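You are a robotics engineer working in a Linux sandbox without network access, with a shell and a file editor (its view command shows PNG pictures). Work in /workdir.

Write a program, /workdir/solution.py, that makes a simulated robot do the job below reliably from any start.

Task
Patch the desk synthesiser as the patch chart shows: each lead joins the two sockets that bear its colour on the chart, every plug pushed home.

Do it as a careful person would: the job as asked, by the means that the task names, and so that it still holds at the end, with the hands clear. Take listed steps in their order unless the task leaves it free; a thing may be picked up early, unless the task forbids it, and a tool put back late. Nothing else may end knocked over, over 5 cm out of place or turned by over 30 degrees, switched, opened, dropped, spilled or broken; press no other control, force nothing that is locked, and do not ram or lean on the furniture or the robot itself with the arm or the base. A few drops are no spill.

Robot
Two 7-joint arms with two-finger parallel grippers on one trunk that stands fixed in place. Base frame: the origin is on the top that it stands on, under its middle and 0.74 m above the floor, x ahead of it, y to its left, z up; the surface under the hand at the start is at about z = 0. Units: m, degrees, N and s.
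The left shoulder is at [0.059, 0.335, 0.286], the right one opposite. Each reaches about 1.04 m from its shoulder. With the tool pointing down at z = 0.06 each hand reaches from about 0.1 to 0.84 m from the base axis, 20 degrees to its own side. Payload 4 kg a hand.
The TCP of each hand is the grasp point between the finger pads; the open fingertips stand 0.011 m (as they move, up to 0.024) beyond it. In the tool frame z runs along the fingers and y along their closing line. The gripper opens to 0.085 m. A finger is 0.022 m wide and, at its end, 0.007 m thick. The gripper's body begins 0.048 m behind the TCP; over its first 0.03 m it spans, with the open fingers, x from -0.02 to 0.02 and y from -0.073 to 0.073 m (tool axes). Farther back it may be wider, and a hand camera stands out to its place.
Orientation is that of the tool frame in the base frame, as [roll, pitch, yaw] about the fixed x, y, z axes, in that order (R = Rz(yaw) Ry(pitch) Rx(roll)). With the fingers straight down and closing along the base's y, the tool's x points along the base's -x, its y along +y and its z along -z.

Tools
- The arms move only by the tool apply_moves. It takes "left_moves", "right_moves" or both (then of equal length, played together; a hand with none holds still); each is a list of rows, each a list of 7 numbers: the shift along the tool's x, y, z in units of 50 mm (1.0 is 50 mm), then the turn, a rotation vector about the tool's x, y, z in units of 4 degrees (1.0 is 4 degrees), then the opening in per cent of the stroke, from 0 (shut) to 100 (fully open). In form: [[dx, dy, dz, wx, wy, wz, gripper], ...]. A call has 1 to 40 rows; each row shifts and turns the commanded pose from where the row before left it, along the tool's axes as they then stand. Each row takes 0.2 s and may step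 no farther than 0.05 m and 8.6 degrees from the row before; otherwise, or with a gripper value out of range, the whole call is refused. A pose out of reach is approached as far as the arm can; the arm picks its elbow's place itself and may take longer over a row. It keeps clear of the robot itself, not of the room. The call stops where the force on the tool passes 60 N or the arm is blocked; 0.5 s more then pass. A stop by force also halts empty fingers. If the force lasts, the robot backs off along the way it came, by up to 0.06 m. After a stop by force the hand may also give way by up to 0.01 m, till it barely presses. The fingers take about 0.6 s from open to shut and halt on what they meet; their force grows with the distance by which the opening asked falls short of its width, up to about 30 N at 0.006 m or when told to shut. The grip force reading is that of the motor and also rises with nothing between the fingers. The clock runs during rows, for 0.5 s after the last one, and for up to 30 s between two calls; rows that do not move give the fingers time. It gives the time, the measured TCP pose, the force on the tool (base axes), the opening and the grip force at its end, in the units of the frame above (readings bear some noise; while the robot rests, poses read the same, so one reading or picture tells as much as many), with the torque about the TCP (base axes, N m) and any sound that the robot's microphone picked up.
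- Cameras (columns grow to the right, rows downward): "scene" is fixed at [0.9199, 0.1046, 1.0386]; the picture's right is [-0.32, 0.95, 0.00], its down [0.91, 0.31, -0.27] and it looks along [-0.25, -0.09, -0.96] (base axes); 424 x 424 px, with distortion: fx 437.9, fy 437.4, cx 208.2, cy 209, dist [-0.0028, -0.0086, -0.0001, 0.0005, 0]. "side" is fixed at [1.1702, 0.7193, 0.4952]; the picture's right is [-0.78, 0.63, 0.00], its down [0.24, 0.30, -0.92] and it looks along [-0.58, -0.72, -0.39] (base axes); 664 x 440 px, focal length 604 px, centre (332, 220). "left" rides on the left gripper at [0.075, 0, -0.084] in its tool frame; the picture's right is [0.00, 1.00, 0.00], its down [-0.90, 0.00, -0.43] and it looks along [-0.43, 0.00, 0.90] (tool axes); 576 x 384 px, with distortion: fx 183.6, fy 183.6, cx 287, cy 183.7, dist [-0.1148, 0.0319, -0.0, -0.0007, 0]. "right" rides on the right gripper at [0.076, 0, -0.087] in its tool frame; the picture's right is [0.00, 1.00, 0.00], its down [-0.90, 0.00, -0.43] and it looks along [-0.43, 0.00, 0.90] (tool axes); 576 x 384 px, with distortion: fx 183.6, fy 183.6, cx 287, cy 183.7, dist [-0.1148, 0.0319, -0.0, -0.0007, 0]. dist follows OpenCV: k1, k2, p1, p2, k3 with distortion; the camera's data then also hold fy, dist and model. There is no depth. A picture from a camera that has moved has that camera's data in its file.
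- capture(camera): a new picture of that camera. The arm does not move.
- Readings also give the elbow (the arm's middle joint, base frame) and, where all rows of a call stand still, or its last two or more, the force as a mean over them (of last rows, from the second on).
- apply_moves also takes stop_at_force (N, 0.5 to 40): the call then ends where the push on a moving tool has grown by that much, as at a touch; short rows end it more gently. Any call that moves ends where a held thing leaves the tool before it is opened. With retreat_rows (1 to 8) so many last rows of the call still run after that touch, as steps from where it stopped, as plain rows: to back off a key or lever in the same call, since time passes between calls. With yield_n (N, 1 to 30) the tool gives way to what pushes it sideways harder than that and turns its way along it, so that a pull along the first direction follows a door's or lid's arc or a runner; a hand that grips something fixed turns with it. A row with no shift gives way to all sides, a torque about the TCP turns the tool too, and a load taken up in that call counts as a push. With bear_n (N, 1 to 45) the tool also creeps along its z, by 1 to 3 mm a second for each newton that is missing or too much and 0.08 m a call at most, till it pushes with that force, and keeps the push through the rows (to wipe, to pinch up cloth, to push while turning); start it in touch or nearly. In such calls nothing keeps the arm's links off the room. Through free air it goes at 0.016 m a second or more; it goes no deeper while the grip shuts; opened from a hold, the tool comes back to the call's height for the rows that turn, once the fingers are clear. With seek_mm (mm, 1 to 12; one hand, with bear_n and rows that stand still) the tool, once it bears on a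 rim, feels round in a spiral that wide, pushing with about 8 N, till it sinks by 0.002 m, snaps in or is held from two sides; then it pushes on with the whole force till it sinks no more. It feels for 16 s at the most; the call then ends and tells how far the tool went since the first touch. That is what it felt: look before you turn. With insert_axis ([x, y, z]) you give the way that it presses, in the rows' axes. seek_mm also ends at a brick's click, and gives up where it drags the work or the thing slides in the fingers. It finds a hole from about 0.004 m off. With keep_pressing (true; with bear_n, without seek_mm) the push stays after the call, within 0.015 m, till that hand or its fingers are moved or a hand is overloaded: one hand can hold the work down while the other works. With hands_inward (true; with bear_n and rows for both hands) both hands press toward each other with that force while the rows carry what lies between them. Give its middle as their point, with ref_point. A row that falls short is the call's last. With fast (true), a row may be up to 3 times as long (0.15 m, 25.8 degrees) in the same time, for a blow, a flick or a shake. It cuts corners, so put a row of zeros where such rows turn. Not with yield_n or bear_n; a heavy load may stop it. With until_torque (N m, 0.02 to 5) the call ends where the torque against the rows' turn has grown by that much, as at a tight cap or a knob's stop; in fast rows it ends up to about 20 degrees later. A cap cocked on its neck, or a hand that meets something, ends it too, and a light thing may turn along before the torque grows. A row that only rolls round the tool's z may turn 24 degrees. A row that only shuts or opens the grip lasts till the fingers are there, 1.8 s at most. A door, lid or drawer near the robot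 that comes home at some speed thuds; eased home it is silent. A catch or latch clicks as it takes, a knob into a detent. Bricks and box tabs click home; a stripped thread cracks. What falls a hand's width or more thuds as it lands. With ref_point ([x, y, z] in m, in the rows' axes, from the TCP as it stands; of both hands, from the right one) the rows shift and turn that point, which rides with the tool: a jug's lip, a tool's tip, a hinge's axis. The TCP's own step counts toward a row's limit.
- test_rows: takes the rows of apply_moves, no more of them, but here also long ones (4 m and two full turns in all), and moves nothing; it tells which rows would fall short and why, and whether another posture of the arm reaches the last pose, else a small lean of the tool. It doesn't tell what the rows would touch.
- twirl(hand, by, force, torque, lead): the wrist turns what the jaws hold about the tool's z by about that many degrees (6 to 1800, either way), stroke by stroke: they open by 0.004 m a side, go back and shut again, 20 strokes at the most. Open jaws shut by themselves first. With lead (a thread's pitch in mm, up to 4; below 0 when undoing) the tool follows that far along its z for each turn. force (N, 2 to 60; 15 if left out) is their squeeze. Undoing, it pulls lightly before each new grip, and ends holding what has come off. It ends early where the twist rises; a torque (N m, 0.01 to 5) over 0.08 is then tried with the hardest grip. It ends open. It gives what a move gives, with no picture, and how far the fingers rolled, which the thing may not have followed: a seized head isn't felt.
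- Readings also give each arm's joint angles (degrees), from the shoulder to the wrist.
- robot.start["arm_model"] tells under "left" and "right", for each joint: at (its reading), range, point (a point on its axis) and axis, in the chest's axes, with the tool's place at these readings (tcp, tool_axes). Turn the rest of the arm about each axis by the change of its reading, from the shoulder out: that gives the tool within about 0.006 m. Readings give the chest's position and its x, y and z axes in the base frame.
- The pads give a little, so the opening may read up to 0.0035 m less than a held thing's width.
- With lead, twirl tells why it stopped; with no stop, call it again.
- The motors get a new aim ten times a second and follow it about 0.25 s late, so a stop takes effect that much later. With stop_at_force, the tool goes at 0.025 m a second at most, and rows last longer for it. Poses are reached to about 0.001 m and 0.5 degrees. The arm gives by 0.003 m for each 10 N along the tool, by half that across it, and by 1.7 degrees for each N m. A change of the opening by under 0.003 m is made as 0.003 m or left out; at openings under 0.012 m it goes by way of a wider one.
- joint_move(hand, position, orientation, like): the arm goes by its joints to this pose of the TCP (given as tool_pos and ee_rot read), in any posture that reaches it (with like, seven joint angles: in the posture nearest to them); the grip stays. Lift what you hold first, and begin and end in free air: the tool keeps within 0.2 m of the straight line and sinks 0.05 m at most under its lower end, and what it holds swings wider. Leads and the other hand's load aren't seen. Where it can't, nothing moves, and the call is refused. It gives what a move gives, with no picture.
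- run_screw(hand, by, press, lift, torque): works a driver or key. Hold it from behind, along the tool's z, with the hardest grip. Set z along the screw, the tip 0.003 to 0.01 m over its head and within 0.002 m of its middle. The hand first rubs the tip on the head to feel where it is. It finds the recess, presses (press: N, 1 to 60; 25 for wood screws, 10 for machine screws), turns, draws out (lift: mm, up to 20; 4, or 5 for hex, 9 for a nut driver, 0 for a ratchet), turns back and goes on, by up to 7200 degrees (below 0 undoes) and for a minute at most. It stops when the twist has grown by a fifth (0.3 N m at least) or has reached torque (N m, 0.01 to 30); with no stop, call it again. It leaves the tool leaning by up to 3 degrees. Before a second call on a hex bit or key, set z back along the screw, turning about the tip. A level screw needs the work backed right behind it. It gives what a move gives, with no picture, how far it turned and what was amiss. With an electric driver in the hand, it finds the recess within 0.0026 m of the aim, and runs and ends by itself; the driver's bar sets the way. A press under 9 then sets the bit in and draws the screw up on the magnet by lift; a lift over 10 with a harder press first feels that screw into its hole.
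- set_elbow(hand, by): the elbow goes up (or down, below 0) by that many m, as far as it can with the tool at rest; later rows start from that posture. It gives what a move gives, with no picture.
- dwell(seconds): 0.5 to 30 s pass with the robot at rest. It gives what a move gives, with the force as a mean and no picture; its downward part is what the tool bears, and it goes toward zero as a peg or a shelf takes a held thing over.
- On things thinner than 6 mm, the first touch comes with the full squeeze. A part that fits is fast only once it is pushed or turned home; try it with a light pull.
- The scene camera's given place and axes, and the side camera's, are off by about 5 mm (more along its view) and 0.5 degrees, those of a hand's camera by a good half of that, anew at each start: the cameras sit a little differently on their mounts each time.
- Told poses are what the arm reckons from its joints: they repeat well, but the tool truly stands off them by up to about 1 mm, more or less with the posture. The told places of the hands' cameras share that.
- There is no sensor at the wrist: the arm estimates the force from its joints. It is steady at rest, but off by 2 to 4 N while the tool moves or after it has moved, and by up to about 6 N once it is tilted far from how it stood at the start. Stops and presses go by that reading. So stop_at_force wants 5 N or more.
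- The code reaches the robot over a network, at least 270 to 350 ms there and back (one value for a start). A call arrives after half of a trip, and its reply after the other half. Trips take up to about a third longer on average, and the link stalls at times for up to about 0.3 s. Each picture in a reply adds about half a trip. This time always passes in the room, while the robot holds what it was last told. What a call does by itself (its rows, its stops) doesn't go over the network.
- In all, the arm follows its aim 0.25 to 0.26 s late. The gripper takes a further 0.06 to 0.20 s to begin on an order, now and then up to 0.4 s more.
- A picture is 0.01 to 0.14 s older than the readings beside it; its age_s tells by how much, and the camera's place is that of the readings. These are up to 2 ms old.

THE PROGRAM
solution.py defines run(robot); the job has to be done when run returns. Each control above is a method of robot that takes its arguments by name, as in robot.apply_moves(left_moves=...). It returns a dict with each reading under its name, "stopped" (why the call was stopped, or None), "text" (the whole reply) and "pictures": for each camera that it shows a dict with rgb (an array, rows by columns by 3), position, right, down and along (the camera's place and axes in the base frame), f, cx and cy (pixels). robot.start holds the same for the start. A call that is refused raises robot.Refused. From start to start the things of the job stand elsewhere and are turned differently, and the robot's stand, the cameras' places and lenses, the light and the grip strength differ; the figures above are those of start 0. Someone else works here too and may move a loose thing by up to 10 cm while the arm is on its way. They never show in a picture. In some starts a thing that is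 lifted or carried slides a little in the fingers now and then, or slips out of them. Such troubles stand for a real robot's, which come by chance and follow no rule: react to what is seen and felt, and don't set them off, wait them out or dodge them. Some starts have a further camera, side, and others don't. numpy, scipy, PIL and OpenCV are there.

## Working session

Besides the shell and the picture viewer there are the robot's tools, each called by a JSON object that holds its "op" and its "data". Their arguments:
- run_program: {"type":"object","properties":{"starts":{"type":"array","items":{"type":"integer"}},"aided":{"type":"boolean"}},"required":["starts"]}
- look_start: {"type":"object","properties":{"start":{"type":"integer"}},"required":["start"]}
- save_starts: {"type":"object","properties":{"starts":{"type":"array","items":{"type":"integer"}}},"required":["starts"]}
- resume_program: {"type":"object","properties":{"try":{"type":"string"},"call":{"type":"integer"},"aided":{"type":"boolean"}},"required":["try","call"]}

Start 0 reads:
clock: 0.0
left_tool_pos: [0.4274, 0.1699, 0.2666]
left_ee_rot: [-180.0, 0.0, 180.0]
left_contact_force: [0.0, 0.0, 0.0]
left_ft_torque: [0.0, 0.0, 0.0]
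left_gripper_width: 0.0852
left_grasp_force: 0.0
left_joint angles: [-8.0, 20.0, -42.5, 95.7, 14.2, 69.8, 142.2]
left_elbow: [0.1981, 0.356, 0.6829]
right_tool_pos: [0.4841, -0.2472, 0.2897]
right_ee_rot: [180.0, 0.0, 179.9]
right_contact_force: [0.0, 0.0, 0.0]
right_ft_torque: [0.0, 0.0, 0.0]
right_gripper_width: 0.0852
right_grasp_force: 0.2
right_joint angles: [-30.3, 33.1, -69.0, 86.5, 31.0, 81.7, 140.0]
right_elbow: [0.2491, -0.452, 0.642]
chest position: [-0.0002, 0.0, 0.2858]
chest axes: [[1.0, -0.0002, 0.0], [0.0002, 1.0, 0.0], [0.0, 0.0, 1.0]]
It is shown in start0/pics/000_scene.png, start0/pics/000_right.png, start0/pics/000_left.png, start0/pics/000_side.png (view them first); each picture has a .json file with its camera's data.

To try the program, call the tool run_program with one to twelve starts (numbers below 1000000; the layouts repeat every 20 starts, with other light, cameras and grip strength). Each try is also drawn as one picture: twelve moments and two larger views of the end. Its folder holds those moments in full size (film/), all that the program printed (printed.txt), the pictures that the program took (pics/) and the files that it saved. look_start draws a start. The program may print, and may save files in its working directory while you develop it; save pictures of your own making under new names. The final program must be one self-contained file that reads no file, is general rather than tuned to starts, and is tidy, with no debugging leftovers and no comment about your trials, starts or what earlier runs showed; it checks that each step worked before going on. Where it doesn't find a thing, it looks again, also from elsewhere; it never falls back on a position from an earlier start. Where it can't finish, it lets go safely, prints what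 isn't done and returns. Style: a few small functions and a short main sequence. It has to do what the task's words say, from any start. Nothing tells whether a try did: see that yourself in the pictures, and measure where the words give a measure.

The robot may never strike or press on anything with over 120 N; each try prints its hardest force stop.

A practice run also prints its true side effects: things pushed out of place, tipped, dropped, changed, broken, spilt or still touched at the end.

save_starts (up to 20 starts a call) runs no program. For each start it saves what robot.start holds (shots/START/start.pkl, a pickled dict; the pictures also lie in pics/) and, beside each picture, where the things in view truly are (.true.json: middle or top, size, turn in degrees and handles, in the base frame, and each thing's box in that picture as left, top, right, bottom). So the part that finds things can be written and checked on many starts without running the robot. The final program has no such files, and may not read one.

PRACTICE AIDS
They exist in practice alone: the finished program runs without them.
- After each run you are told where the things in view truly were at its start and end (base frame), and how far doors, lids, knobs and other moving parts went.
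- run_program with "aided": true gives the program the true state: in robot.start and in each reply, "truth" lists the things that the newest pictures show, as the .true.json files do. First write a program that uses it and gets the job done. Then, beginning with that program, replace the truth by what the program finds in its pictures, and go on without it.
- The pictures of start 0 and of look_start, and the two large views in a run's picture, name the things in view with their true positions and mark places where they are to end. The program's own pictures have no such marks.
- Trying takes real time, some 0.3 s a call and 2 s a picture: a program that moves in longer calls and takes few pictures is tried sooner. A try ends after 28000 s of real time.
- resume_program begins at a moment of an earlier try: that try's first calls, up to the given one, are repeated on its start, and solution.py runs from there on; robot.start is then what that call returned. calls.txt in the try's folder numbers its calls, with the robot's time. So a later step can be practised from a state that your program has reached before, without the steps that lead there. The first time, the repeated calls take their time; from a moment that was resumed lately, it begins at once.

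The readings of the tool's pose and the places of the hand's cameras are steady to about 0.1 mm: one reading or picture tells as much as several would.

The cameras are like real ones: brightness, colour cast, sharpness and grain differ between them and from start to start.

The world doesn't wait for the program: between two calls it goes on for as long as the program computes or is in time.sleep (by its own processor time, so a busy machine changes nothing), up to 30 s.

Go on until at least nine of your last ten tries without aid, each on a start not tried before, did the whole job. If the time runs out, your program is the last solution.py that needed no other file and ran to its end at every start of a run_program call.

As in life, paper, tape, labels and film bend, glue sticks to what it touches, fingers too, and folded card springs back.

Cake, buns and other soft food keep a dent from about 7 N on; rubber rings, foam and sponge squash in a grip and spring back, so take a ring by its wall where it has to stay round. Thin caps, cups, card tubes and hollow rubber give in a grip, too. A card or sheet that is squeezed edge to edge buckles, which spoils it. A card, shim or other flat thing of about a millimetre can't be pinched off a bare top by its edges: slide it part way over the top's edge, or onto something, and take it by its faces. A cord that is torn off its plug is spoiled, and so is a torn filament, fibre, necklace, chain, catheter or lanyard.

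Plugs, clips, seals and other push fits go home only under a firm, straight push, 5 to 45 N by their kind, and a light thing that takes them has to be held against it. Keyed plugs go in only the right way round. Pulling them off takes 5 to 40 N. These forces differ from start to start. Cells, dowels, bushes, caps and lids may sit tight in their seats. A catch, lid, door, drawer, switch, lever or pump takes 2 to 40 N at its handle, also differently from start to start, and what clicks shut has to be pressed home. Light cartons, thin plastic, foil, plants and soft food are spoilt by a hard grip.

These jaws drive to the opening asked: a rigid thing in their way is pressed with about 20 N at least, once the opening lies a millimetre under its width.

```bash
cd /workdir; ls -laR . | head -50; for f in start0/pics/*.json; do echo $f; cat $f; echo; done; nproc; python3 -c "import cv2, numpy, scipy; print(cv2.__version__, numpy.__version__, scipy.__version__)"
```

```text
.:
total 16
drwxr-xr-x  4 agent agent 4096 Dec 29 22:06 .
drwxr-xr-x 22 root  root  4096 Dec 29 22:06 ..
drwxr-xr-x  2 agent agent 4096 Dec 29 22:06 pics
drwxr-xr-x  3 agent agent 4096 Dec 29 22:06 start0

./pics:
total 8
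drwxr-xr-x 2 agent agent 4096 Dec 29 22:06 .
drwxr-xr-x 4 agent agent 4096 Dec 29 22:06 ..

./start0:
total 12
drwxr-xr-x 3 agent agent 4096 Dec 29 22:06 .
drwxr-xr-x 4 agent agent 4096 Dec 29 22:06 ..
drwxr-xr-x 2 agent agent 4096 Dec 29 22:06 pics

./start0/pics:
total 1484
drwxr-xr-x 2 agent agent   4096 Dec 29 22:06 .
drwxr-xr-x 3 agent agent   4096 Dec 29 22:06 ..
-rw-r--r-- 1 agent agent    273 Jan  1  1970 000_left.json
-rw-r--r-- 1 agent agent 338623 Jan  1  1970 000_left.png
-rw-r--r-- 1 agent agent    271 Jan  1  1970 000_right.json
-rw-r--r-- 1 agent agent 325332 Jan  1  1970 000_right.png
-rw-r--r-- 1 agent agent    277 Jan  1  1970 000_scene.json
-rw-r--r-- 1 agent agent 301117 Jan  1  1970 000_scene.png
-rw-r--r-- 1 agent agent    198 Jan  1  1970 000_side.json
-rw-r--r-- 1 agent agent 524208 Jan  1  1970 000_side.png
start0/pics/000_left.json
{"position": [0.3525, 0.1701, 0.3504], "right": [0.0008, 1.0, 0.0001], "down": [0.9022, -0.0007, 0.4314], "along": [0.4314, -0.0002, -0.9022], "f": 183.6, "cx": 287.0, "cy": 183.7, "fy": 183.6, "dist": [-0.1148, 0.0319, -0.0, -0.0007, 0], "model": "radial", "age_s": 0.041}
start0/pics/000_right.json
{"position": [0.408, -0.2471, 0.3766], "right": [0.0019, 1.0, 0.0011], "down": [0.9025, -0.0023, 0.4306], "along": [0.4306, 0.0001, -0.9025], "f": 183.6, "cx": 287.0, "cy": 183.7, "fy": 183.6, "dist": [-0.1148, 0.0319, -0.0, -0.0007, 0], "model": "radial", "age_s": 0.03}
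start0/pics/000_scene.json
{"position": [0.9199, 0.1046, 1.0386], "right": [-0.3222, 0.9467, 0.0], "down": [0.9126, 0.3106, -0.2659], "along": [-0.2517, -0.0857, -0.964], "f": 437.9, "cx": 208.2, "cy": 209.0, "fy": 437.4, "dist": [-0.0028, -0.0086, -0.0001, 0.0005, 0], "model": "radial", "age_s": 0.027}
start0/pics/000_side.json
{"position": [1.1702, 0.7193, 0.4952], "right": [-0.7787, 0.6273, 0.0], "down": [0.2425, 0.3011, -0.9222], "along": [-0.5786, -0.7182, -0.3866], "f": 604.4, "cx": 332.0, "cy": 220.0, "age_s": 0.038}
2
4.12.0 2.3.5 1.16.1
```

View /workdir/start0/pics/000_scene.png

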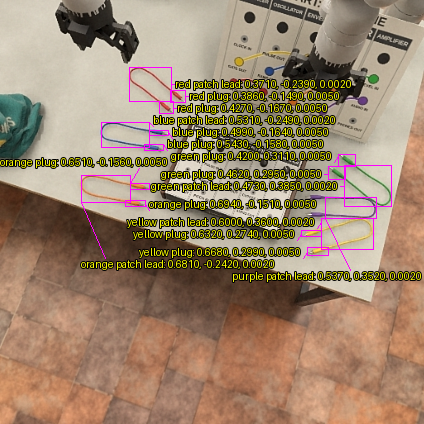

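View /workdir/start0/pics/000_right.png

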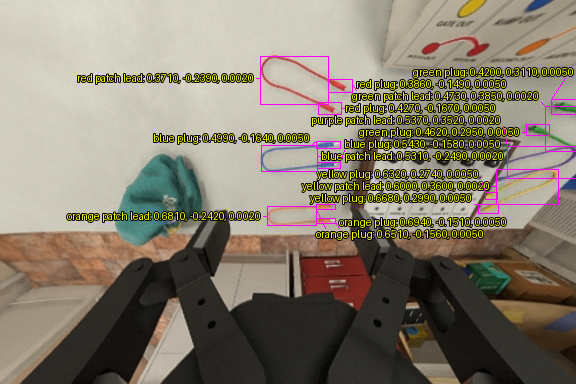

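View /workdir/start0/pics/000_left.png

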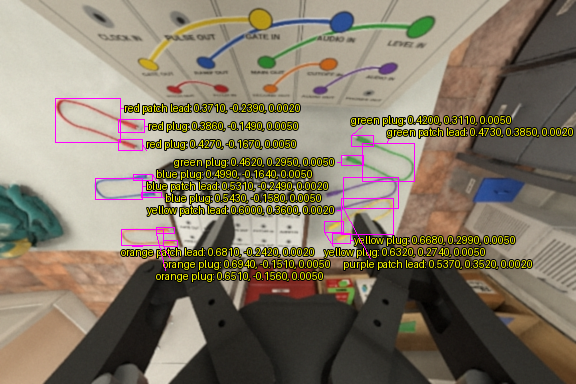

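View /workdir/start0/pics/000_side.png

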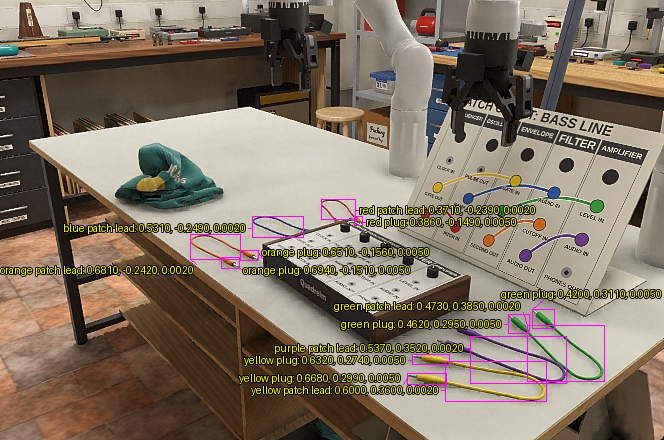

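{"op": "save_starts", "data": {"starts": [0,1,2,3,4,5,6,7,8,9,10,11,12,13,14,15,16,17,18,19]}}

```text
shots/0: start.pkl, pics/000_scene.true.json, pics/000_right.true.json, pics/000_left.true.json, pics/000_side.true.json
shots/1: start.pkl, pics/000_scene.true.json, pics/000_right.true.json, pics/000_left.true.json, pics/000_side.true.json
shots/2: start.pkl, pics/000_scene.true.json, pics/000_right.true.json, pics/000_left.true.json, pics/000_side.true.json
shots/3: start.pkl, pics/000_scene.true.json, pics/000_right.true.json, pics/000_left.true.json, pics/000_side.true.json
shots/4: start.pkl, pics/000_scene.true.json, pics/000_right.true.json, pics/000_left.true.json, pics/000_side.true.json
shots/5: start.pkl, pics/000_scene.true.json, pics/000_right.true.json, pics/000_left.true.json, pics/000_side.true.json
shots/6: start.pkl, pics/000_scene.true.json, pics/000_right.true.json, pics/000_left.true.json, pics/000_side.true.json
shots/7: start.pkl, pics/000_scene.true.json, pics/000_right.true.json, pics/000_left.true.json, pics/000_side.true.json
shots/8: start.pkl, pics/000_scene.true.json, pics/000_right.true.json, pics/000_left.true.json, pics/000_side.true.json
shots/9: start.pkl, pics/000_scene.true.json, pics/000_right.true.json, pics/000_left.true.json, pics/000_side.true.json
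shots/10: start.pkl, pics/000_scene.true.json, pics/000_right.true.json, pics/000_left.true.json, pics/000_side.true.json
shots/11: start.pkl, pics/000_scene.true.json, pics/000_right.true.json, pics/000_left.true.json, pics/000_side.true.json
shots/12: start.pkl, pics/000_scene.true.json, pics/000_right.true.json, pics/000_left.true.json, pics/000_side.true.json
shots/13: start.pkl, pics/000_scene.true.json, pics/000_right.true.json, pics/000_left.true.json, pics/000_side.true.json
shots/14: start.pkl, pics/000_scene.true.json, pics/000_right.true.json, pics/000_left.true.json, pics/000_side.true.json
shots/15: start.pkl, pics/000_scene.true.json, pics/000_right.true.json, pics/000_left.true.json, pics/000_side.true.json
shots/16: start.pkl, pics/000_scene.true.json, pics/000_right.true.json, pics/000_left.true.json, pics/000_side.true.json
shots/17: start.pkl, pics/000_scene.true.json, pics/000_right.true.json, pics/000_left.true.json, pics/000_side.true.json
shots/18: start.pkl, pics/000_scene.true.json, pics/000_right.true.json, pics/000_left.true.json, pics/000_side.true.json
shots/19: start.pkl, pics/000_scene.true.json, pics/000_right.true.json, pics/000_left.true.json, pics/000_side.true.json
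```

```bash
cd /workdir; ls -R shots/0; cat shots/0/pics/000_side.true.json; python3 -c "
import pickle
s=pickle.load(open('shots/0/start.pkl','rb'))
for k,v in s.items():
    if k=='pictures':
        for c,p in v.items(): print(c,{a:(b if a!='rgb' else b.shape) for a,b in p.items()})
    else: print(k,':',v)
"
```

```text
shots/0:
pics
start.pkl

shots/0/pics:
000_left.json
000_left.png
000_left.true.json
000_right.json
000_right.png
000_right.true.json
000_scene.json
000_scene.png
000_scene.true.json
000_side.json
000_side.png
000_side.true.json
{"time_s": 0.0, "things": [{"name": "red patch lead", "centre": [0.371, -0.239, 0.002], "corners": [[0.417, -0.188, 0.005], [0.377, -0.17, 0.005], [0.339, -0.279, 0.002], [0.369, -0.292, 0.002]], "top_z": 0.005, "box": [321, 199, 355, 219]}, {"name": "red plug", "centre": [0.427, -0.167, 0.005], "size": [0.01, 0.01, 0.05], "yaw": 165.0, "tilt": 90, "foot_top_z": [0.0, 0.01]}, {"name": "red plug", "centre": [0.386, -0.149, 0.005], "size": [0.01, 0.01, 0.05], "yaw": 158.0, "tilt": 90, "foot_top_z": [0.0, 0.01], "box": [354, 216, 362, 225]}, {"name": "yellow patch lead", "centre": [0.6, 0.36, 0.002], "corners": [[0.655, 0.318, 0.005], [0.583, 0.413, 0.002], [0.558, 0.392, 0.002], [0.619, 0.293, 0.005]], "top_z": 0.005, "box": [445, 361, 546, 401]}, {"name": "yellow plug", "centre": [0.668, 0.299, 0.005], "size": [0.01, 0.01, 0.05], "yaw": -137.0, "tilt": 90, "foot_top_z": [0.0, 0.01], "box": [407, 373, 446, 384]}, {"name": "yellow plug", "centre": [0.632, 0.274, 0.005], "size": [0.01, 0.01, 0.05], "yaw": -142.0, "tilt": 90, "foot_top_z": [0.0, 0.01], "box": [412, 354, 449, 364]}, {"name": "blue patch lead", "centre": [0.531, -0.249, 0.002], "corners": [[0.552, -0.297, 0.002], [0.546, -0.181, 0.005], [0.502, -0.186, 0.005], [0.519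, -0.299, 0.002]], "top_z": 0.005, "box": [252, 216, 303, 237]}, {"name": "blue plug", "centre": [0.543, -0.158, 0.005], "size": [0.01, 0.01, 0.05], "yaw": 1.0, "tilt": 90, "foot_top_z": [0.0, 0.01]}, {"name": "blue plug", "centre": [0.499, -0.164, 0.005], "size": [0.01, 0.01, 0.05], "yaw": -170.0, "tilt": 90, "foot_top_z": [0.0, 0.01]}, {"name": "green patch lead", "centre": [0.473, 0.385, 0.002], "corners": [[0.507, 0.424, 0.002], [0.473, 0.435, 0.002], [0.429, 0.332, 0.005], [0.47, 0.316, 0.005]], "top_z": 0.005, "box": [527, 325, 604, 381]}, {"name": "green plug", "centre": [0.462, 0.295, 0.005], "size": [0.01, 0.01, 0.05], "yaw": 162.0, "tilt": 90, "foot_top_z": [0.0, 0.01], "box": [508, 314, 529, 333]}, {"name": "green plug", "centre": [0.42, 0.311, 0.005], "size": [0.01, 0.01, 0.05], "yaw": -126.0, "tilt": 90, "foot_top_z": [0.0, 0.01], "box": [532, 309, 554, 328]}, {"name": "orange patch lead", "centre": [0.681, -0.242, 0.002], "corners": [[0.7, -0.289, 0.002], [0.697, -0.174, 0.005], [0.653, -0.179, 0.005], [0.671, -0.294, 0.002]], "top_z": 0.005, "box": [190, 234, 240, 259]}, {"name": "orange plug", "centre": [0.694, -0.151, 0.005], "size": [0.01, 0.01, 0.05], "yaw": -171.0, "tilt": 90, "foot_top_z": [0.0, 0.01], "box": [221, 257, 239, 268]}, {"name": "orange plug", "centre": [0.651, -0.156, 0.005], "size": [0.01, 0.01, 0.05], "yaw": -173.0, "tilt": 90, "foot_top_z": [0.0, 0.01], "box": [240, 250, 258, 260]}, {"name": "purple patch lead", "centre": [0.537, 0.352, 0.002], "corners": [[0.577, 0.295, 0.005], [0.537, 0.407, 0.002], [0.507, 0.396, 0.002], [0.535, 0.282, 0.005]], "top_z": 0.005, "box": [470, 336, 566, 383]}]}stopped : None
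text : clock: 0.0
left_tool_pos: [0.4274, 0.1699, 0.2666]
left_ee_rot: [-180.0, 0.0, 180.0]
left_contact_force: [0.0, 0.0, 0.0]
left_ft_torque: [0.0, 0.0, 0.0]
left_gripper_width: 0.0852
left_grasp_force: 0.0
left_joint angles: [-8.0, 20.0, -42.5, 95.7, 14.2, 69.8, 142.2]
left_elbow: [0.1981, 0.356, 0.6829]
right_tool_pos: [0.4841, -0.2472, 0.2897]
right_ee_rot: [180.0, 0.0, 179.9]
right_contact_force: [0.0, 0.0, 0.0]
right_ft_torque: [0.0, 0.0, 0.0]
right_gripper_width: 0.0852
right_grasp_force: 0.2
right_joint angles: [-30.3, 33.1, -69.0, 86.5, 31.0, 81.7, 140.0]
right_elbow: [0.2491, -0.452, 0.642]
chest position: [-0.0002, 0.0, 0.2858]
chest axes: [[1.0, -0.0002, 0.0], [0.0002, 1.0, 0.0], [0.0, 0.0, 1.0]]
clock : 0.0
left_tool_pos : [0.4274, 0.1699, 0.2666]
left_ee_rot : [-180.0, 0.0, 180.0]
left_contact_force : [0.0, 0.0, 0.0]
left_ft_torque : [0.0, 0.0, 0.0]
left_gripper_width : 0.0852
left_grasp_force : 0.0
left_joint angles : [-8.0, 20.0, -42.5, 95.7, 14.2, 69.8, 142.2]
left_elbow : [0.1981, 0.356, 0.6829]
right_tool_pos : [0.4841, -0.2472, 0.2897]
right_ee_rot : [180.0, 0.0, 179.9]
right_contact_force : [0.0, 0.0, 0.0]
right_ft_torque : [0.0, 0.0, 0.0]
right_gripper_width : 0.0852
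right_grasp_force : 0.2
right_joint angles : [-30.3, 33.1, -69.0, 86.5, 31.0, 81.7, 140.0]
right_elbow : [0.2491, -0.452, 0.642]
chest position : [-0.0002, 0.0, 0.2858]
chest axes : [[1.0, -0.0002, 0.0], [0.0002, 1.0, 0.0], [0.0, 0.0, 1.0]]
scene {'position': array([0.9199, 0.1046, 1.0386]), 'right': array([-0.3222,  0.9467,  0.    ]), 'down': array([ 0.9126,  0.3106, -0.2659]), 'along': array([-0.2517, -0.0857, -0.964 ]), 'f': 437.9, 'cx': 208.2, 'cy': 209.0, 'fy': 437.4, 'dist': array([-0.0028, -0.0086, -0.0001,  0.0005,  0.    ]), 'model': 'radial', 'age_s': 0.027, 'rgb': (424, 424, 3)}
right {'position': array([ 0.408 , -0.2471,  0.3766]), 'right': array([0.0019, 1.    , 0.0011]), 'down': array([ 0.9025, -0.0023,  0.4306]), 'along': array([ 4.306e-01,  1.000e-04, -9.025e-01]), 'f': 183.6, 'cx': 287.0, 'cy': 183.7, 'fy': 183.6, 'dist': array([-0.1148,  0.0319, -0.    , -0.0007,  0.    ]), 'model': 'radial', 'age_s': 0.03, 'rgb': (384, 576, 3)}
left {'position': array([0.3525, 0.1701, 0.3504]), 'right': array([8.e-04, 1.e+00, 1.e-04]), 'down': array([ 9.022e-01, -7.000e-04,  4.314e-01]), 'along': array([ 4.314e-01, -2.000e-04, -9.022e-01]), 'f': 183.6, 'cx': 287.0, 'cy': 183.7, 'fy': 183.6, 'dist': array([-0.1148,  0.0319, -0.    , -0.0007,  0.    ]), 'model': 'radial', 'age_s': 0.041, 'rgb': (384, 576, 3)}
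side {'position': array([1.1702, 0.7193, 0.4952]), 'right': array([-0.7787,  0.6273,  0.    ]), 'down': array([ 0.2425,  0.3011, -0.9222]), 'along': array([-0.5786, -0.7182, -0.3866]), 'f': 604.4, 'cx': 332.0, 'cy': 220.0, 'age_s': 0.038, 'rgb': (440, 664, 3)}
arm_model : {'left': {'at': [-7.96, 19.99, -42.51, 95.7, 14.25, 69.85, 142.22], 'range': [[-175.0, 175.0], [-126.0, 126.0], [-175.0, 175.0], [2.0, 145.0], [-175.0, 175.0], [-117.0, 117.0], [-175.0, 175.0]], 'point': [[0.06, 0.33, -0.1283], [0.0593, 0.3353, 0.0], [0.1296, 0.3516, 0.1977], [0.1975, 0.3563, 0.3969], [0.3488, 0.2313, 0.3267], [0.4273, 0.1702, 0.2902], [0.4273, 0.17, 0.1228]], 'axis': [[0.0, 0.0, -1.0], [-0.1385, 0.9904, 0.0], [0.3386, 0.0474, 0.9398], [0.5268, 0.818, -0.231], [0.7422, -0.5751, -0.344], [0.6125, 0.7904, 0.0], [0.0004, -0.0003, -1.0]], 'slides': [False, False, False, False, False, False, False], 'tcp': [0.4273, 0.17, -0.0193], 'tool_axes': [[-1.0, 0.0, -0.0004], [0.0, 1.0, -0.0003], [0.0004, -0.0003, -1.0]]}, 'right': {'at': [-30.34, 33.11, -68.97, 86.51, 30.98, 81.68, 139.97], 'range': [[-175.0, 175.0], [-126.0, 126.0], [-175.0, 175.0], [2.0, 145.0], [-175.0, 175.0], [-117.0, 117.0], [-175.0, 175.0]], 'point': [[0.06, -0.33, -0.1283], [0.0573, -0.3346, 0.0], [0.1532, -0.3982, 0.1763], [0.2493, -0.4517, 0.3557], [0.4042, -0.3147, 0.3288], [0.4844, -0.2473, 0.3135], [0.4842, -0.2471, 0.1461]], 'axis': [[0.0, 0.0, 1.0], [0.5051, 0.8631, 0.0], [-0.4714, 0.2759, -0.8376], [-0.4935, 0.7046, 0.5098], [-0.7583, -0.6357, 0.1446], [-0.6424, 0.7664, 0.0005], [0.0003, -0.0004, 1.0]], 'slides': [False, False, False, False, False, False, False], 'tcp': [0.4842, -0.247, 0.004], 'tool_axes': [[-1.0, 0.0011, 0.0004], [0.0011, 1.0, 0.0004], [-0.0003, 0.0004, -1.0]]}}
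```

```bash
cd /workdir; mkdir -p dev view; cat > dev/mont.py <<'E'
import cv2,numpy as np,sys
def mont(ims,cols,scale=1):
    ims=[cv2.resize(i,None,fx=scale,fy=scale,interpolation=cv2.INTER_CUBIC if scale>1 else cv2.INTER_AREA) for i in ims]
    h=max(i.shape[0] for i in ims);w=max(i.shape[1] for i in ims)
    rows=(len(ims)+cols-1)//cols
    o=np.zeros((rows*h,cols*w,3),np.uint8)
    for k,i in enumerate(ims):
        o[k//cols*h:k//cols*h+i.shape[0],k%cols*w:k%cols*w+i.shape[1]]=i
    return o
E
python3 -c "
import sys;sys.path.insert(0,'dev')
from mont import *
import pickle
S=[pickle.load(open(f'shots/{i}/start.pkl','rb')) for i in range(20)]
for i,s in enumerate(S):
    print(i,s['left_tool_pos'],s['right_tool_pos'],s['chest position'],{c:(p['rgb'].shape[:2],round(p['f'])) for c,p in s['pictures'].items()}, s['pictures']['scene']['position'])
for k in range(2):
  cv2.imwrite(f'view/scene{k}.png',mont([s['pictures']['scene']['rgb'][...,::-1] for s in S[k*10:k*10+10]],4))
cv2.imwrite('view/side0.png',mont([S[0]['pictures']['side']['rgb'][...,::-1]],1,2.5))
"; for i in 0 1 2 3 4 5; do python3 -c "
import json,glob
n={}
for f in glob.glob('shots/$i/pics/*.true.json'):
    for t in json.load(open(f))['things']: n[t['name']]=t
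print($i,sorted(n))
for k in n:
    if 'plug' not in k and 'lead' not in k: print(n[k])
"; done
```

```text
0 [0.4274, 0.1699, 0.2666] [0.4841, -0.2472, 0.2897] [-0.0002, 0.0, 0.2858] {'scene': ((424, 424), 438), 'right': ((384, 576), 184), 'left': ((384, 576), 184), 'side': ((440, 664), 604)} [0.9199 0.1046 1.0386]
1 [0.4379, 0.139, 0.339] [0.4991, -0.3357, 0.2445] [-0.0001, -0.0002, 0.2859] {'scene': ((424, 424), 387), 'right': ((384, 576), 184), 'left': ((384, 576), 184), 'side': ((440, 664), 535)} [0.754  0.2651 1.0281]
2 [0.4915, 0.2319, 0.305] [0.4799, -0.2555, 0.2697] [0.0, 0.0, 0.2858] {'scene': ((424, 424), 398), 'right': ((384, 576), 184), 'left': ((384, 576), 184), 'side': ((440, 664), 604)} [0.8226 0.365  0.9792]
3 [0.3656, 0.0897, 0.3583] [0.4261, -0.1734, 0.3313] [-0.0, -0.0002, 0.2859] {'scene': ((424, 424), 392), 'right': ((384, 576), 184), 'left': ((384, 576), 184), 'side': ((440, 664), 571)} [0.6268 0.0758 1.0532]
4 [0.3612, 0.1024, 0.3486] [0.4241, -0.1771, 0.303] [0.0, 0.0, 0.2857] {'scene': ((424, 424), 409), 'right': ((384, 576), 184), 'left': ((384, 576), 184), 'side': ((440, 664), 547)} [ 0.7862 -0.0154  1.03  ]
5 [0.457, 0.2936, 0.2667] [0.4384, -0.1364, 0.2838] [-0.0, -0.0001, 0.2858] {'scene': ((424, 424), 572), 'right': ((384, 576), 184), 'left': ((384, 576), 184), 'side': ((440, 664), 562)} [0.9711 0.0213 1.346 ]
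6 [0.4337, 0.1523, 0.2907] [0.4342, -0.1538, 0.2975] [-0.0001, 0.0001, 0.2859] {'scene': ((424, 424), 411), 'right': ((384, 576), 184), 'left': ((384, 576), 184), 'side': ((440, 664), 604)} [ 0.683  -0.0104  1.0588]
7 [0.3641, 0.0953, 0.3386] [0.4988, -0.3357, 0.2442] [0.0, 0.0001, 0.2857] {'scene': ((424, 424), 389), 'right': ((384, 576), 184), 'left': ((384, 576), 184), 'side': ((440, 664), 604)} [ 0.7428 -0.0924  1.0594]
8 [0.4159, 0.1964, 0.3167] [0.4342, -0.1515, 0.3394] [-0.0001, 0.0002, 0.2857] {'scene': ((424, 424), 370), 'right': ((384, 576), 184), 'left': ((384, 576), 184), 'side': ((440, 664), 545)} [0.809  0.1413 1.0142]
9 [0.3677, 0.0776, 0.3264] [0.466, -0.2798, 0.2612] [0.0003, 0.0, 0.2857] {'scene': ((424, 424), 406), 'right': ((384, 576), 184), 'left': ((384, 576), 184), 'side': ((440, 664), 568)} [0.9   0.075 0.988]
10 [0.4188, 0.1895, 0.3424] [0.4376, -0.1381, 0.2642] [-0.0002, 0.0, 0.2857] {'scene': ((424, 424), 448), 'right': ((384, 576), 184), 'left': ((384, 576), 184), 'side': ((440, 664), 551)} [0.9472 0.0492 0.9916]
11 [0.4315, 0.1586, 0.3586] [0.4856, -0.244, 0.2781] [0.0001, -0.0, 0.286] {'scene': ((424, 424), 463), 'right': ((384, 576), 184), 'left': ((384, 576), 184), 'side': ((440, 664), 604)} [ 0.8723 -0.0086  1.0296]
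12 [0.4398, 0.1329, 0.3081] [0.4192, -0.1886, 0.3647] [0.0001, 0.0002, 0.2857] {'scene': ((424, 424), 410), 'right': ((384, 576), 184), 'left': ((384, 576), 184), 'side': ((440, 664), 596)} [0.7877 0.0051 1.0374]
13 [0.428, 0.1679, 0.3036] [0.4272, -0.1701, 0.3475] [-0.0001, 0.0001, 0.2858] {'scene': ((424, 424), 398), 'right': ((384, 576), 184), 'left': ((384, 576), 184), 'side': ((440, 664), 580)} [0.8548 0.208  1.0102]
14 [0.4329, 0.1551, 0.2834] [0.4808, -0.2538, 0.2937] [0.0, -0.0001, 0.2857] {'scene': ((424, 424), 407), 'right': ((384, 576), 184), 'left': ((384, 576), 184), 'side': ((440, 664), 524)} [ 0.7912 -0.0573  1.0267]
15 [0.458, 0.0404, 0.3684] [0.4576, -0.4327, 0.3345] [-0.0002, 0.0, 0.2859] {'scene': ((424, 424), 385), 'right': ((384, 576), 184), 'left': ((384, 576), 184), 'side': ((440, 664), 581)} [ 0.8511 -0.1509  1.0009]
16 [0.3368, 0.1683, 0.3661] [0.3678, -0.0787, 0.3636] [0.0, 0.0, 0.286] {'scene': ((424, 424), 368), 'right': ((384, 576), 184), 'left': ((384, 576), 184), 'side': ((440, 664), 604)} [0.8344 0.1814 1.0371]
17 [0.4384, 0.1394, 0.338] [0.4878, -0.2396, 0.3139] [0.0, 0.0, 0.2859] {'scene': ((424, 424), 435), 'right': ((384, 576), 184), 'left': ((384, 576), 184), 'side': ((440, 664), 575)} [0.826  0.1088 1.077 ]
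18 [0.4395, 0.1368, 0.3466] [0.4972, -0.2192, 0.2732] [-0.0001, 0.0001, 0.2859] {'scene': ((424, 424), 437), 'right': ((384, 576), 184), 'left': ((384, 576), 184), 'side': ((440, 664), 549)} [0.9513 0.0613 1.0004]
19 [0.449, 0.0968, 0.2788] [0.4204, -0.1867, 0.314] [0.0001, 0.0, 0.2857] {'scene': ((424, 424), 404), 'right': ((384, 576), 184), 'left': ((384, 576), 184), 'side': ((440, 664), 604)} [ 0.7416 -0.2746  1.0056]
0 ['blue patch lead', 'blue plug', 'green patch lead', 'green plug', 'orange patch lead', 'orange plug', 'purple patch lead', 'red patch lead', 'red plug', 'yellow patch lead', 'yellow plug']
1 ['blue patch lead', 'blue plug', 'green patch lead', 'green plug', 'orange patch lead', 'orange plug', 'purple patch lead', 'red patch lead', 'red plug', 'yellow patch lead', 'yellow plug']
2 ['blue patch lead', 'blue plug', 'green patch lead', 'green plug', 'orange patch lead', 'orange plug', 'purple patch lead', 'red patch lead', 'red plug', 'yellow patch lead', 'yellow plug']
3 ['blue patch lead', 'blue plug', 'green patch lead', 'green plug', 'orange patch lead', 'orange plug', 'purple patch lead', 'red patch lead', 'red plug', 'yellow patch lead', 'yellow plug']
4 ['blue patch lead', 'blue plug', 'green patch lead', 'green plug', 'orange patch lead', 'orange plug', 'purple patch lead', 'red patch lead', 'red plug', 'yellow patch lead', 'yellow plug']
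5 ['blue patch lead', 'blue plug', 'green patch lead', 'green plug', 'orange patch lead', 'orange plug', 'purple patch lead', 'red patch lead', 'red plug', 'yellow patch lead', 'yellow plug']
```

View /workdir/view/scene0.png

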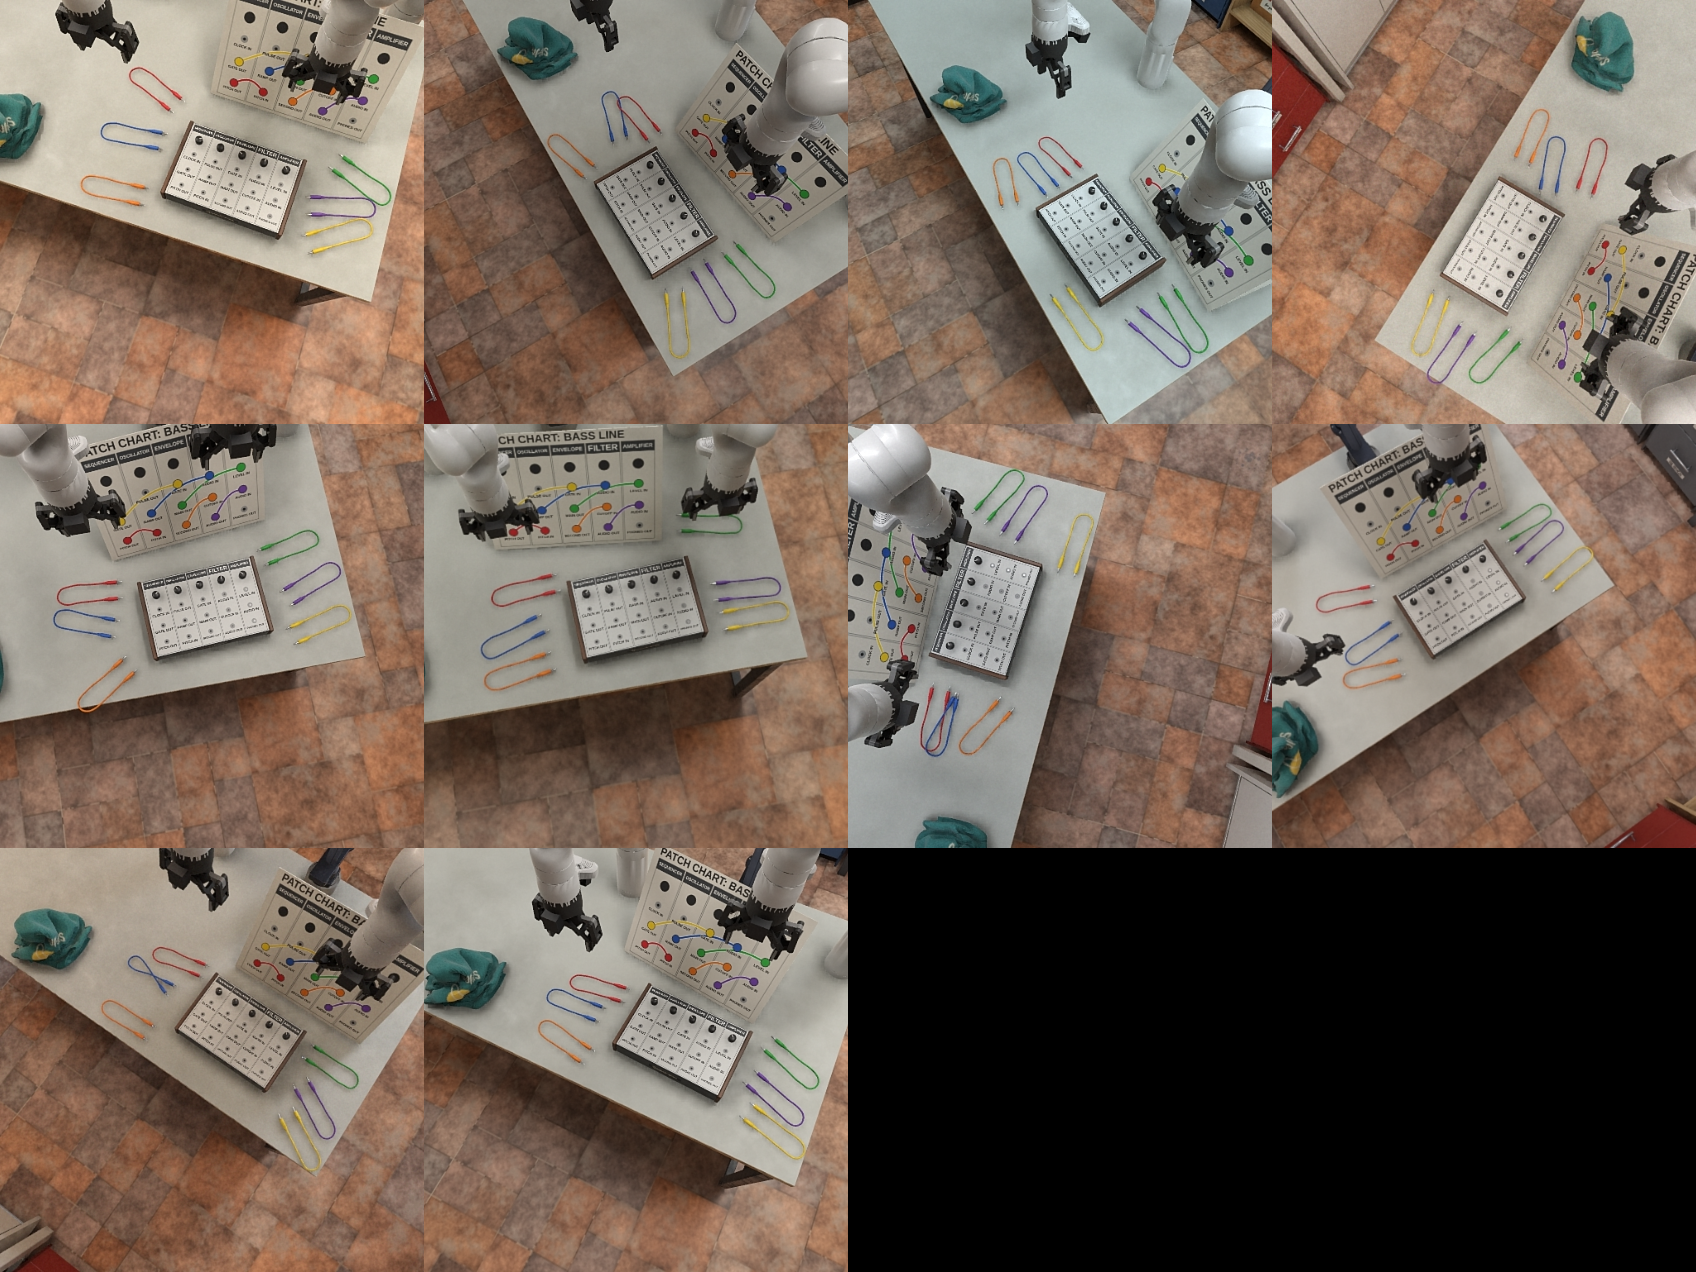

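View /workdir/view/side0.png

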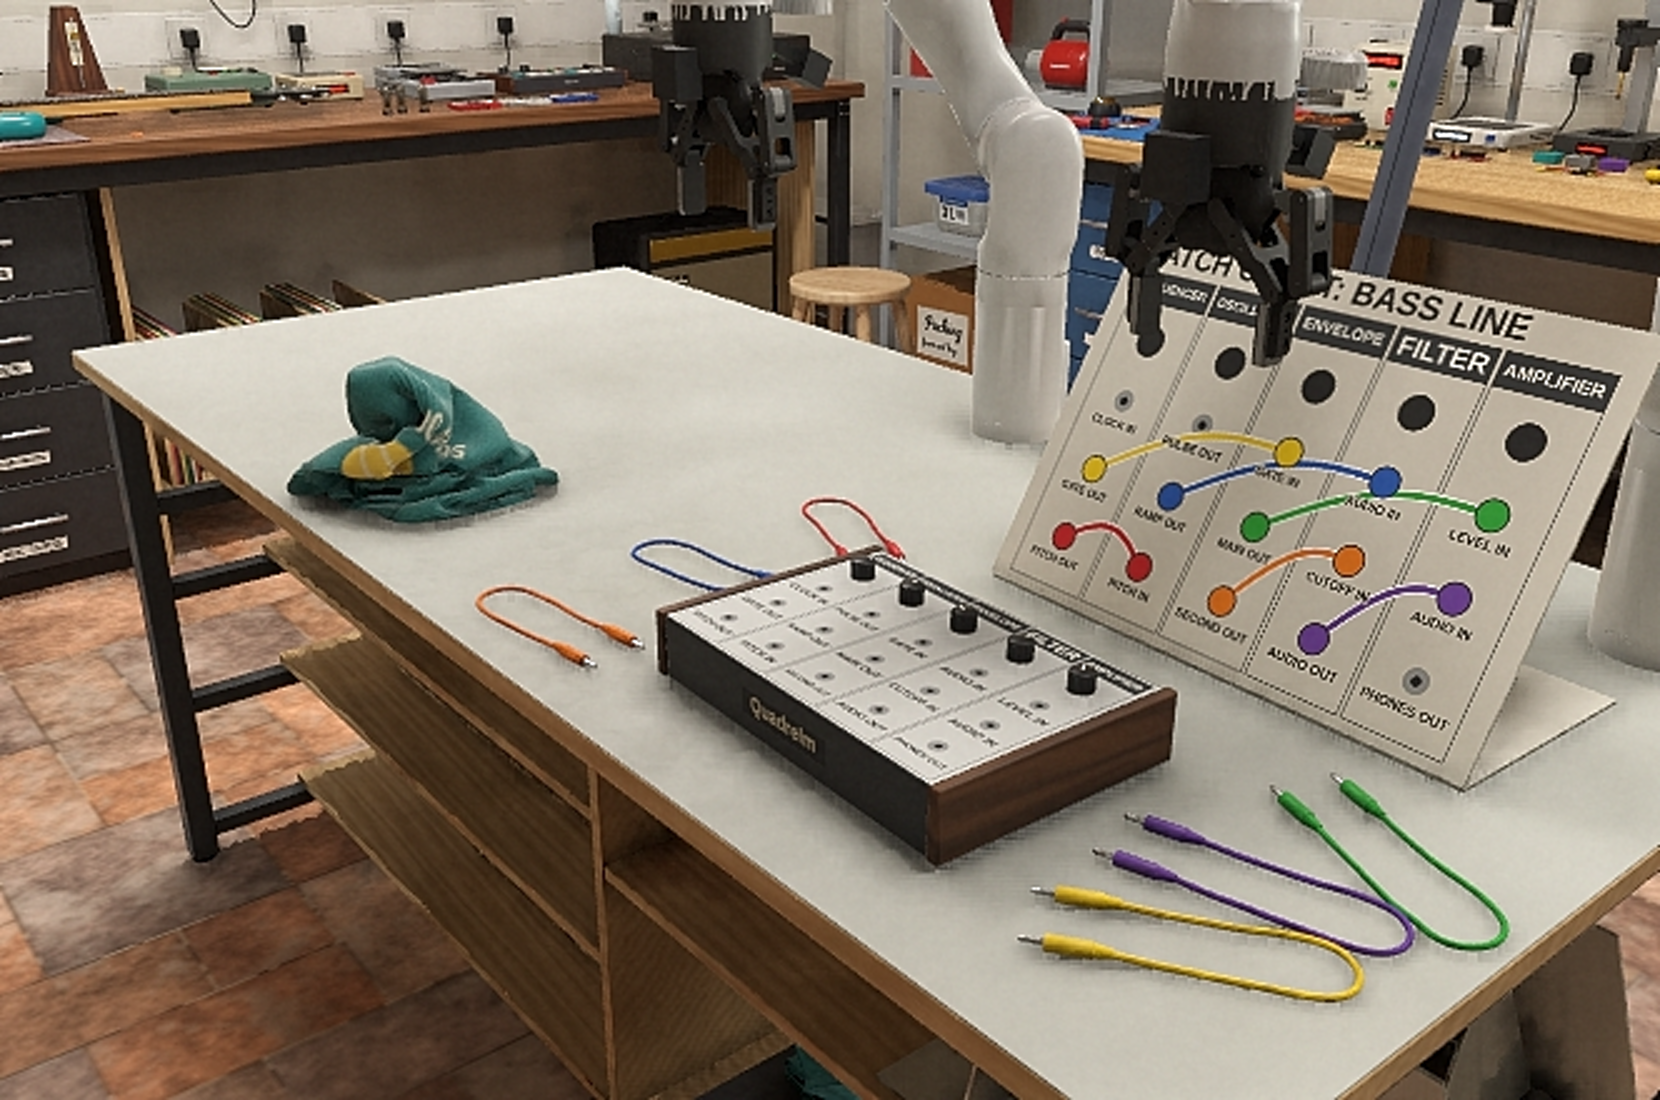

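View /workdir/view/scene1.png

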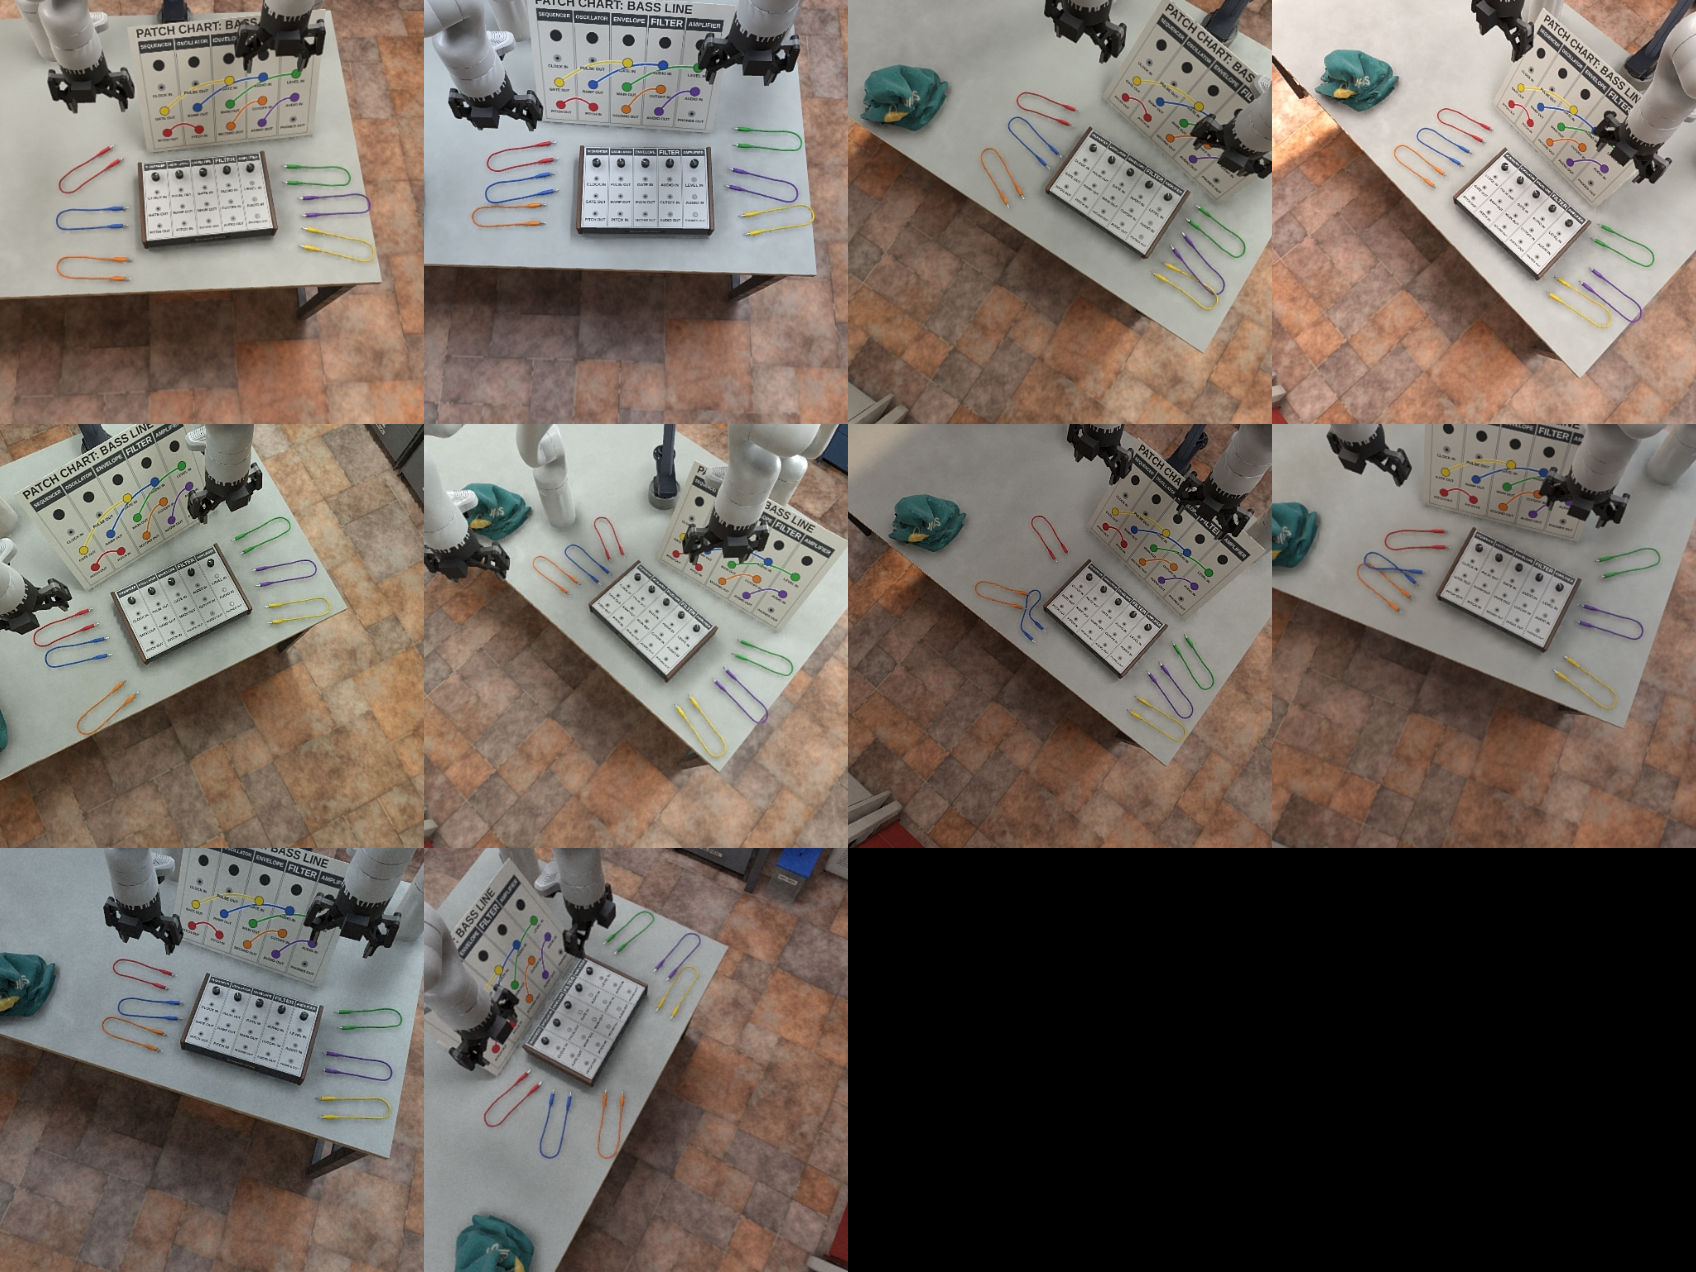

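```bash
cd /workdir; cat > dev/geo.py <<'E'
import cv2,numpy as np
def proj(p,P):
    P=np.asarray(P,float);d=P-p['position']
    z=d@p['along'];x=d@p['right']/z;y=d@p['down']/z
    k=p.get('dist');k=np.zeros(5) if k is None else k
    r2=x*x+y*y;s=1+k[0]*r2+k[1]*r2*r2+k[4]*r2**3
    xd=x*s+2*k[2]*x*y+k[3]*(r2+2*x*x);yd=y*s+k[2]*(r2+2*y*y)+2*k[3]*x*y
    return np.stack([p['f']*xd+p['cx'],p.get('fy',p['f'])*yd+p['cy']],-1)
def ortho(p,x0,x1,y0,y1,z,res):
    X,Y=np.meshgrid(np.arange(x0,x1,res),np.arange(y0,y1,res),indexing='ij')
    uv=proj(p,np.stack([X,Y,0*X+z],-1)).astype(np.float32)
    return cv2.remap(p['rgb'],uv[...,0],uv[...,1],cv2.INTER_CUBIC)
E
python3 -c "
import sys;sys.path.insert(0,'dev')
from mont import *
from geo import *
import pickle
S=[pickle.load(open(f'shots/{i}/start.pkl','rb')) for i in range(20)]
cv2.imwrite('view/ortho.png',mont([ortho(s['pictures']['scene'],0.1,0.8,-0.45,0.55,0.0,0.0022)[...,::-1] for s in S],4))
"
```

```text
(no output)
```

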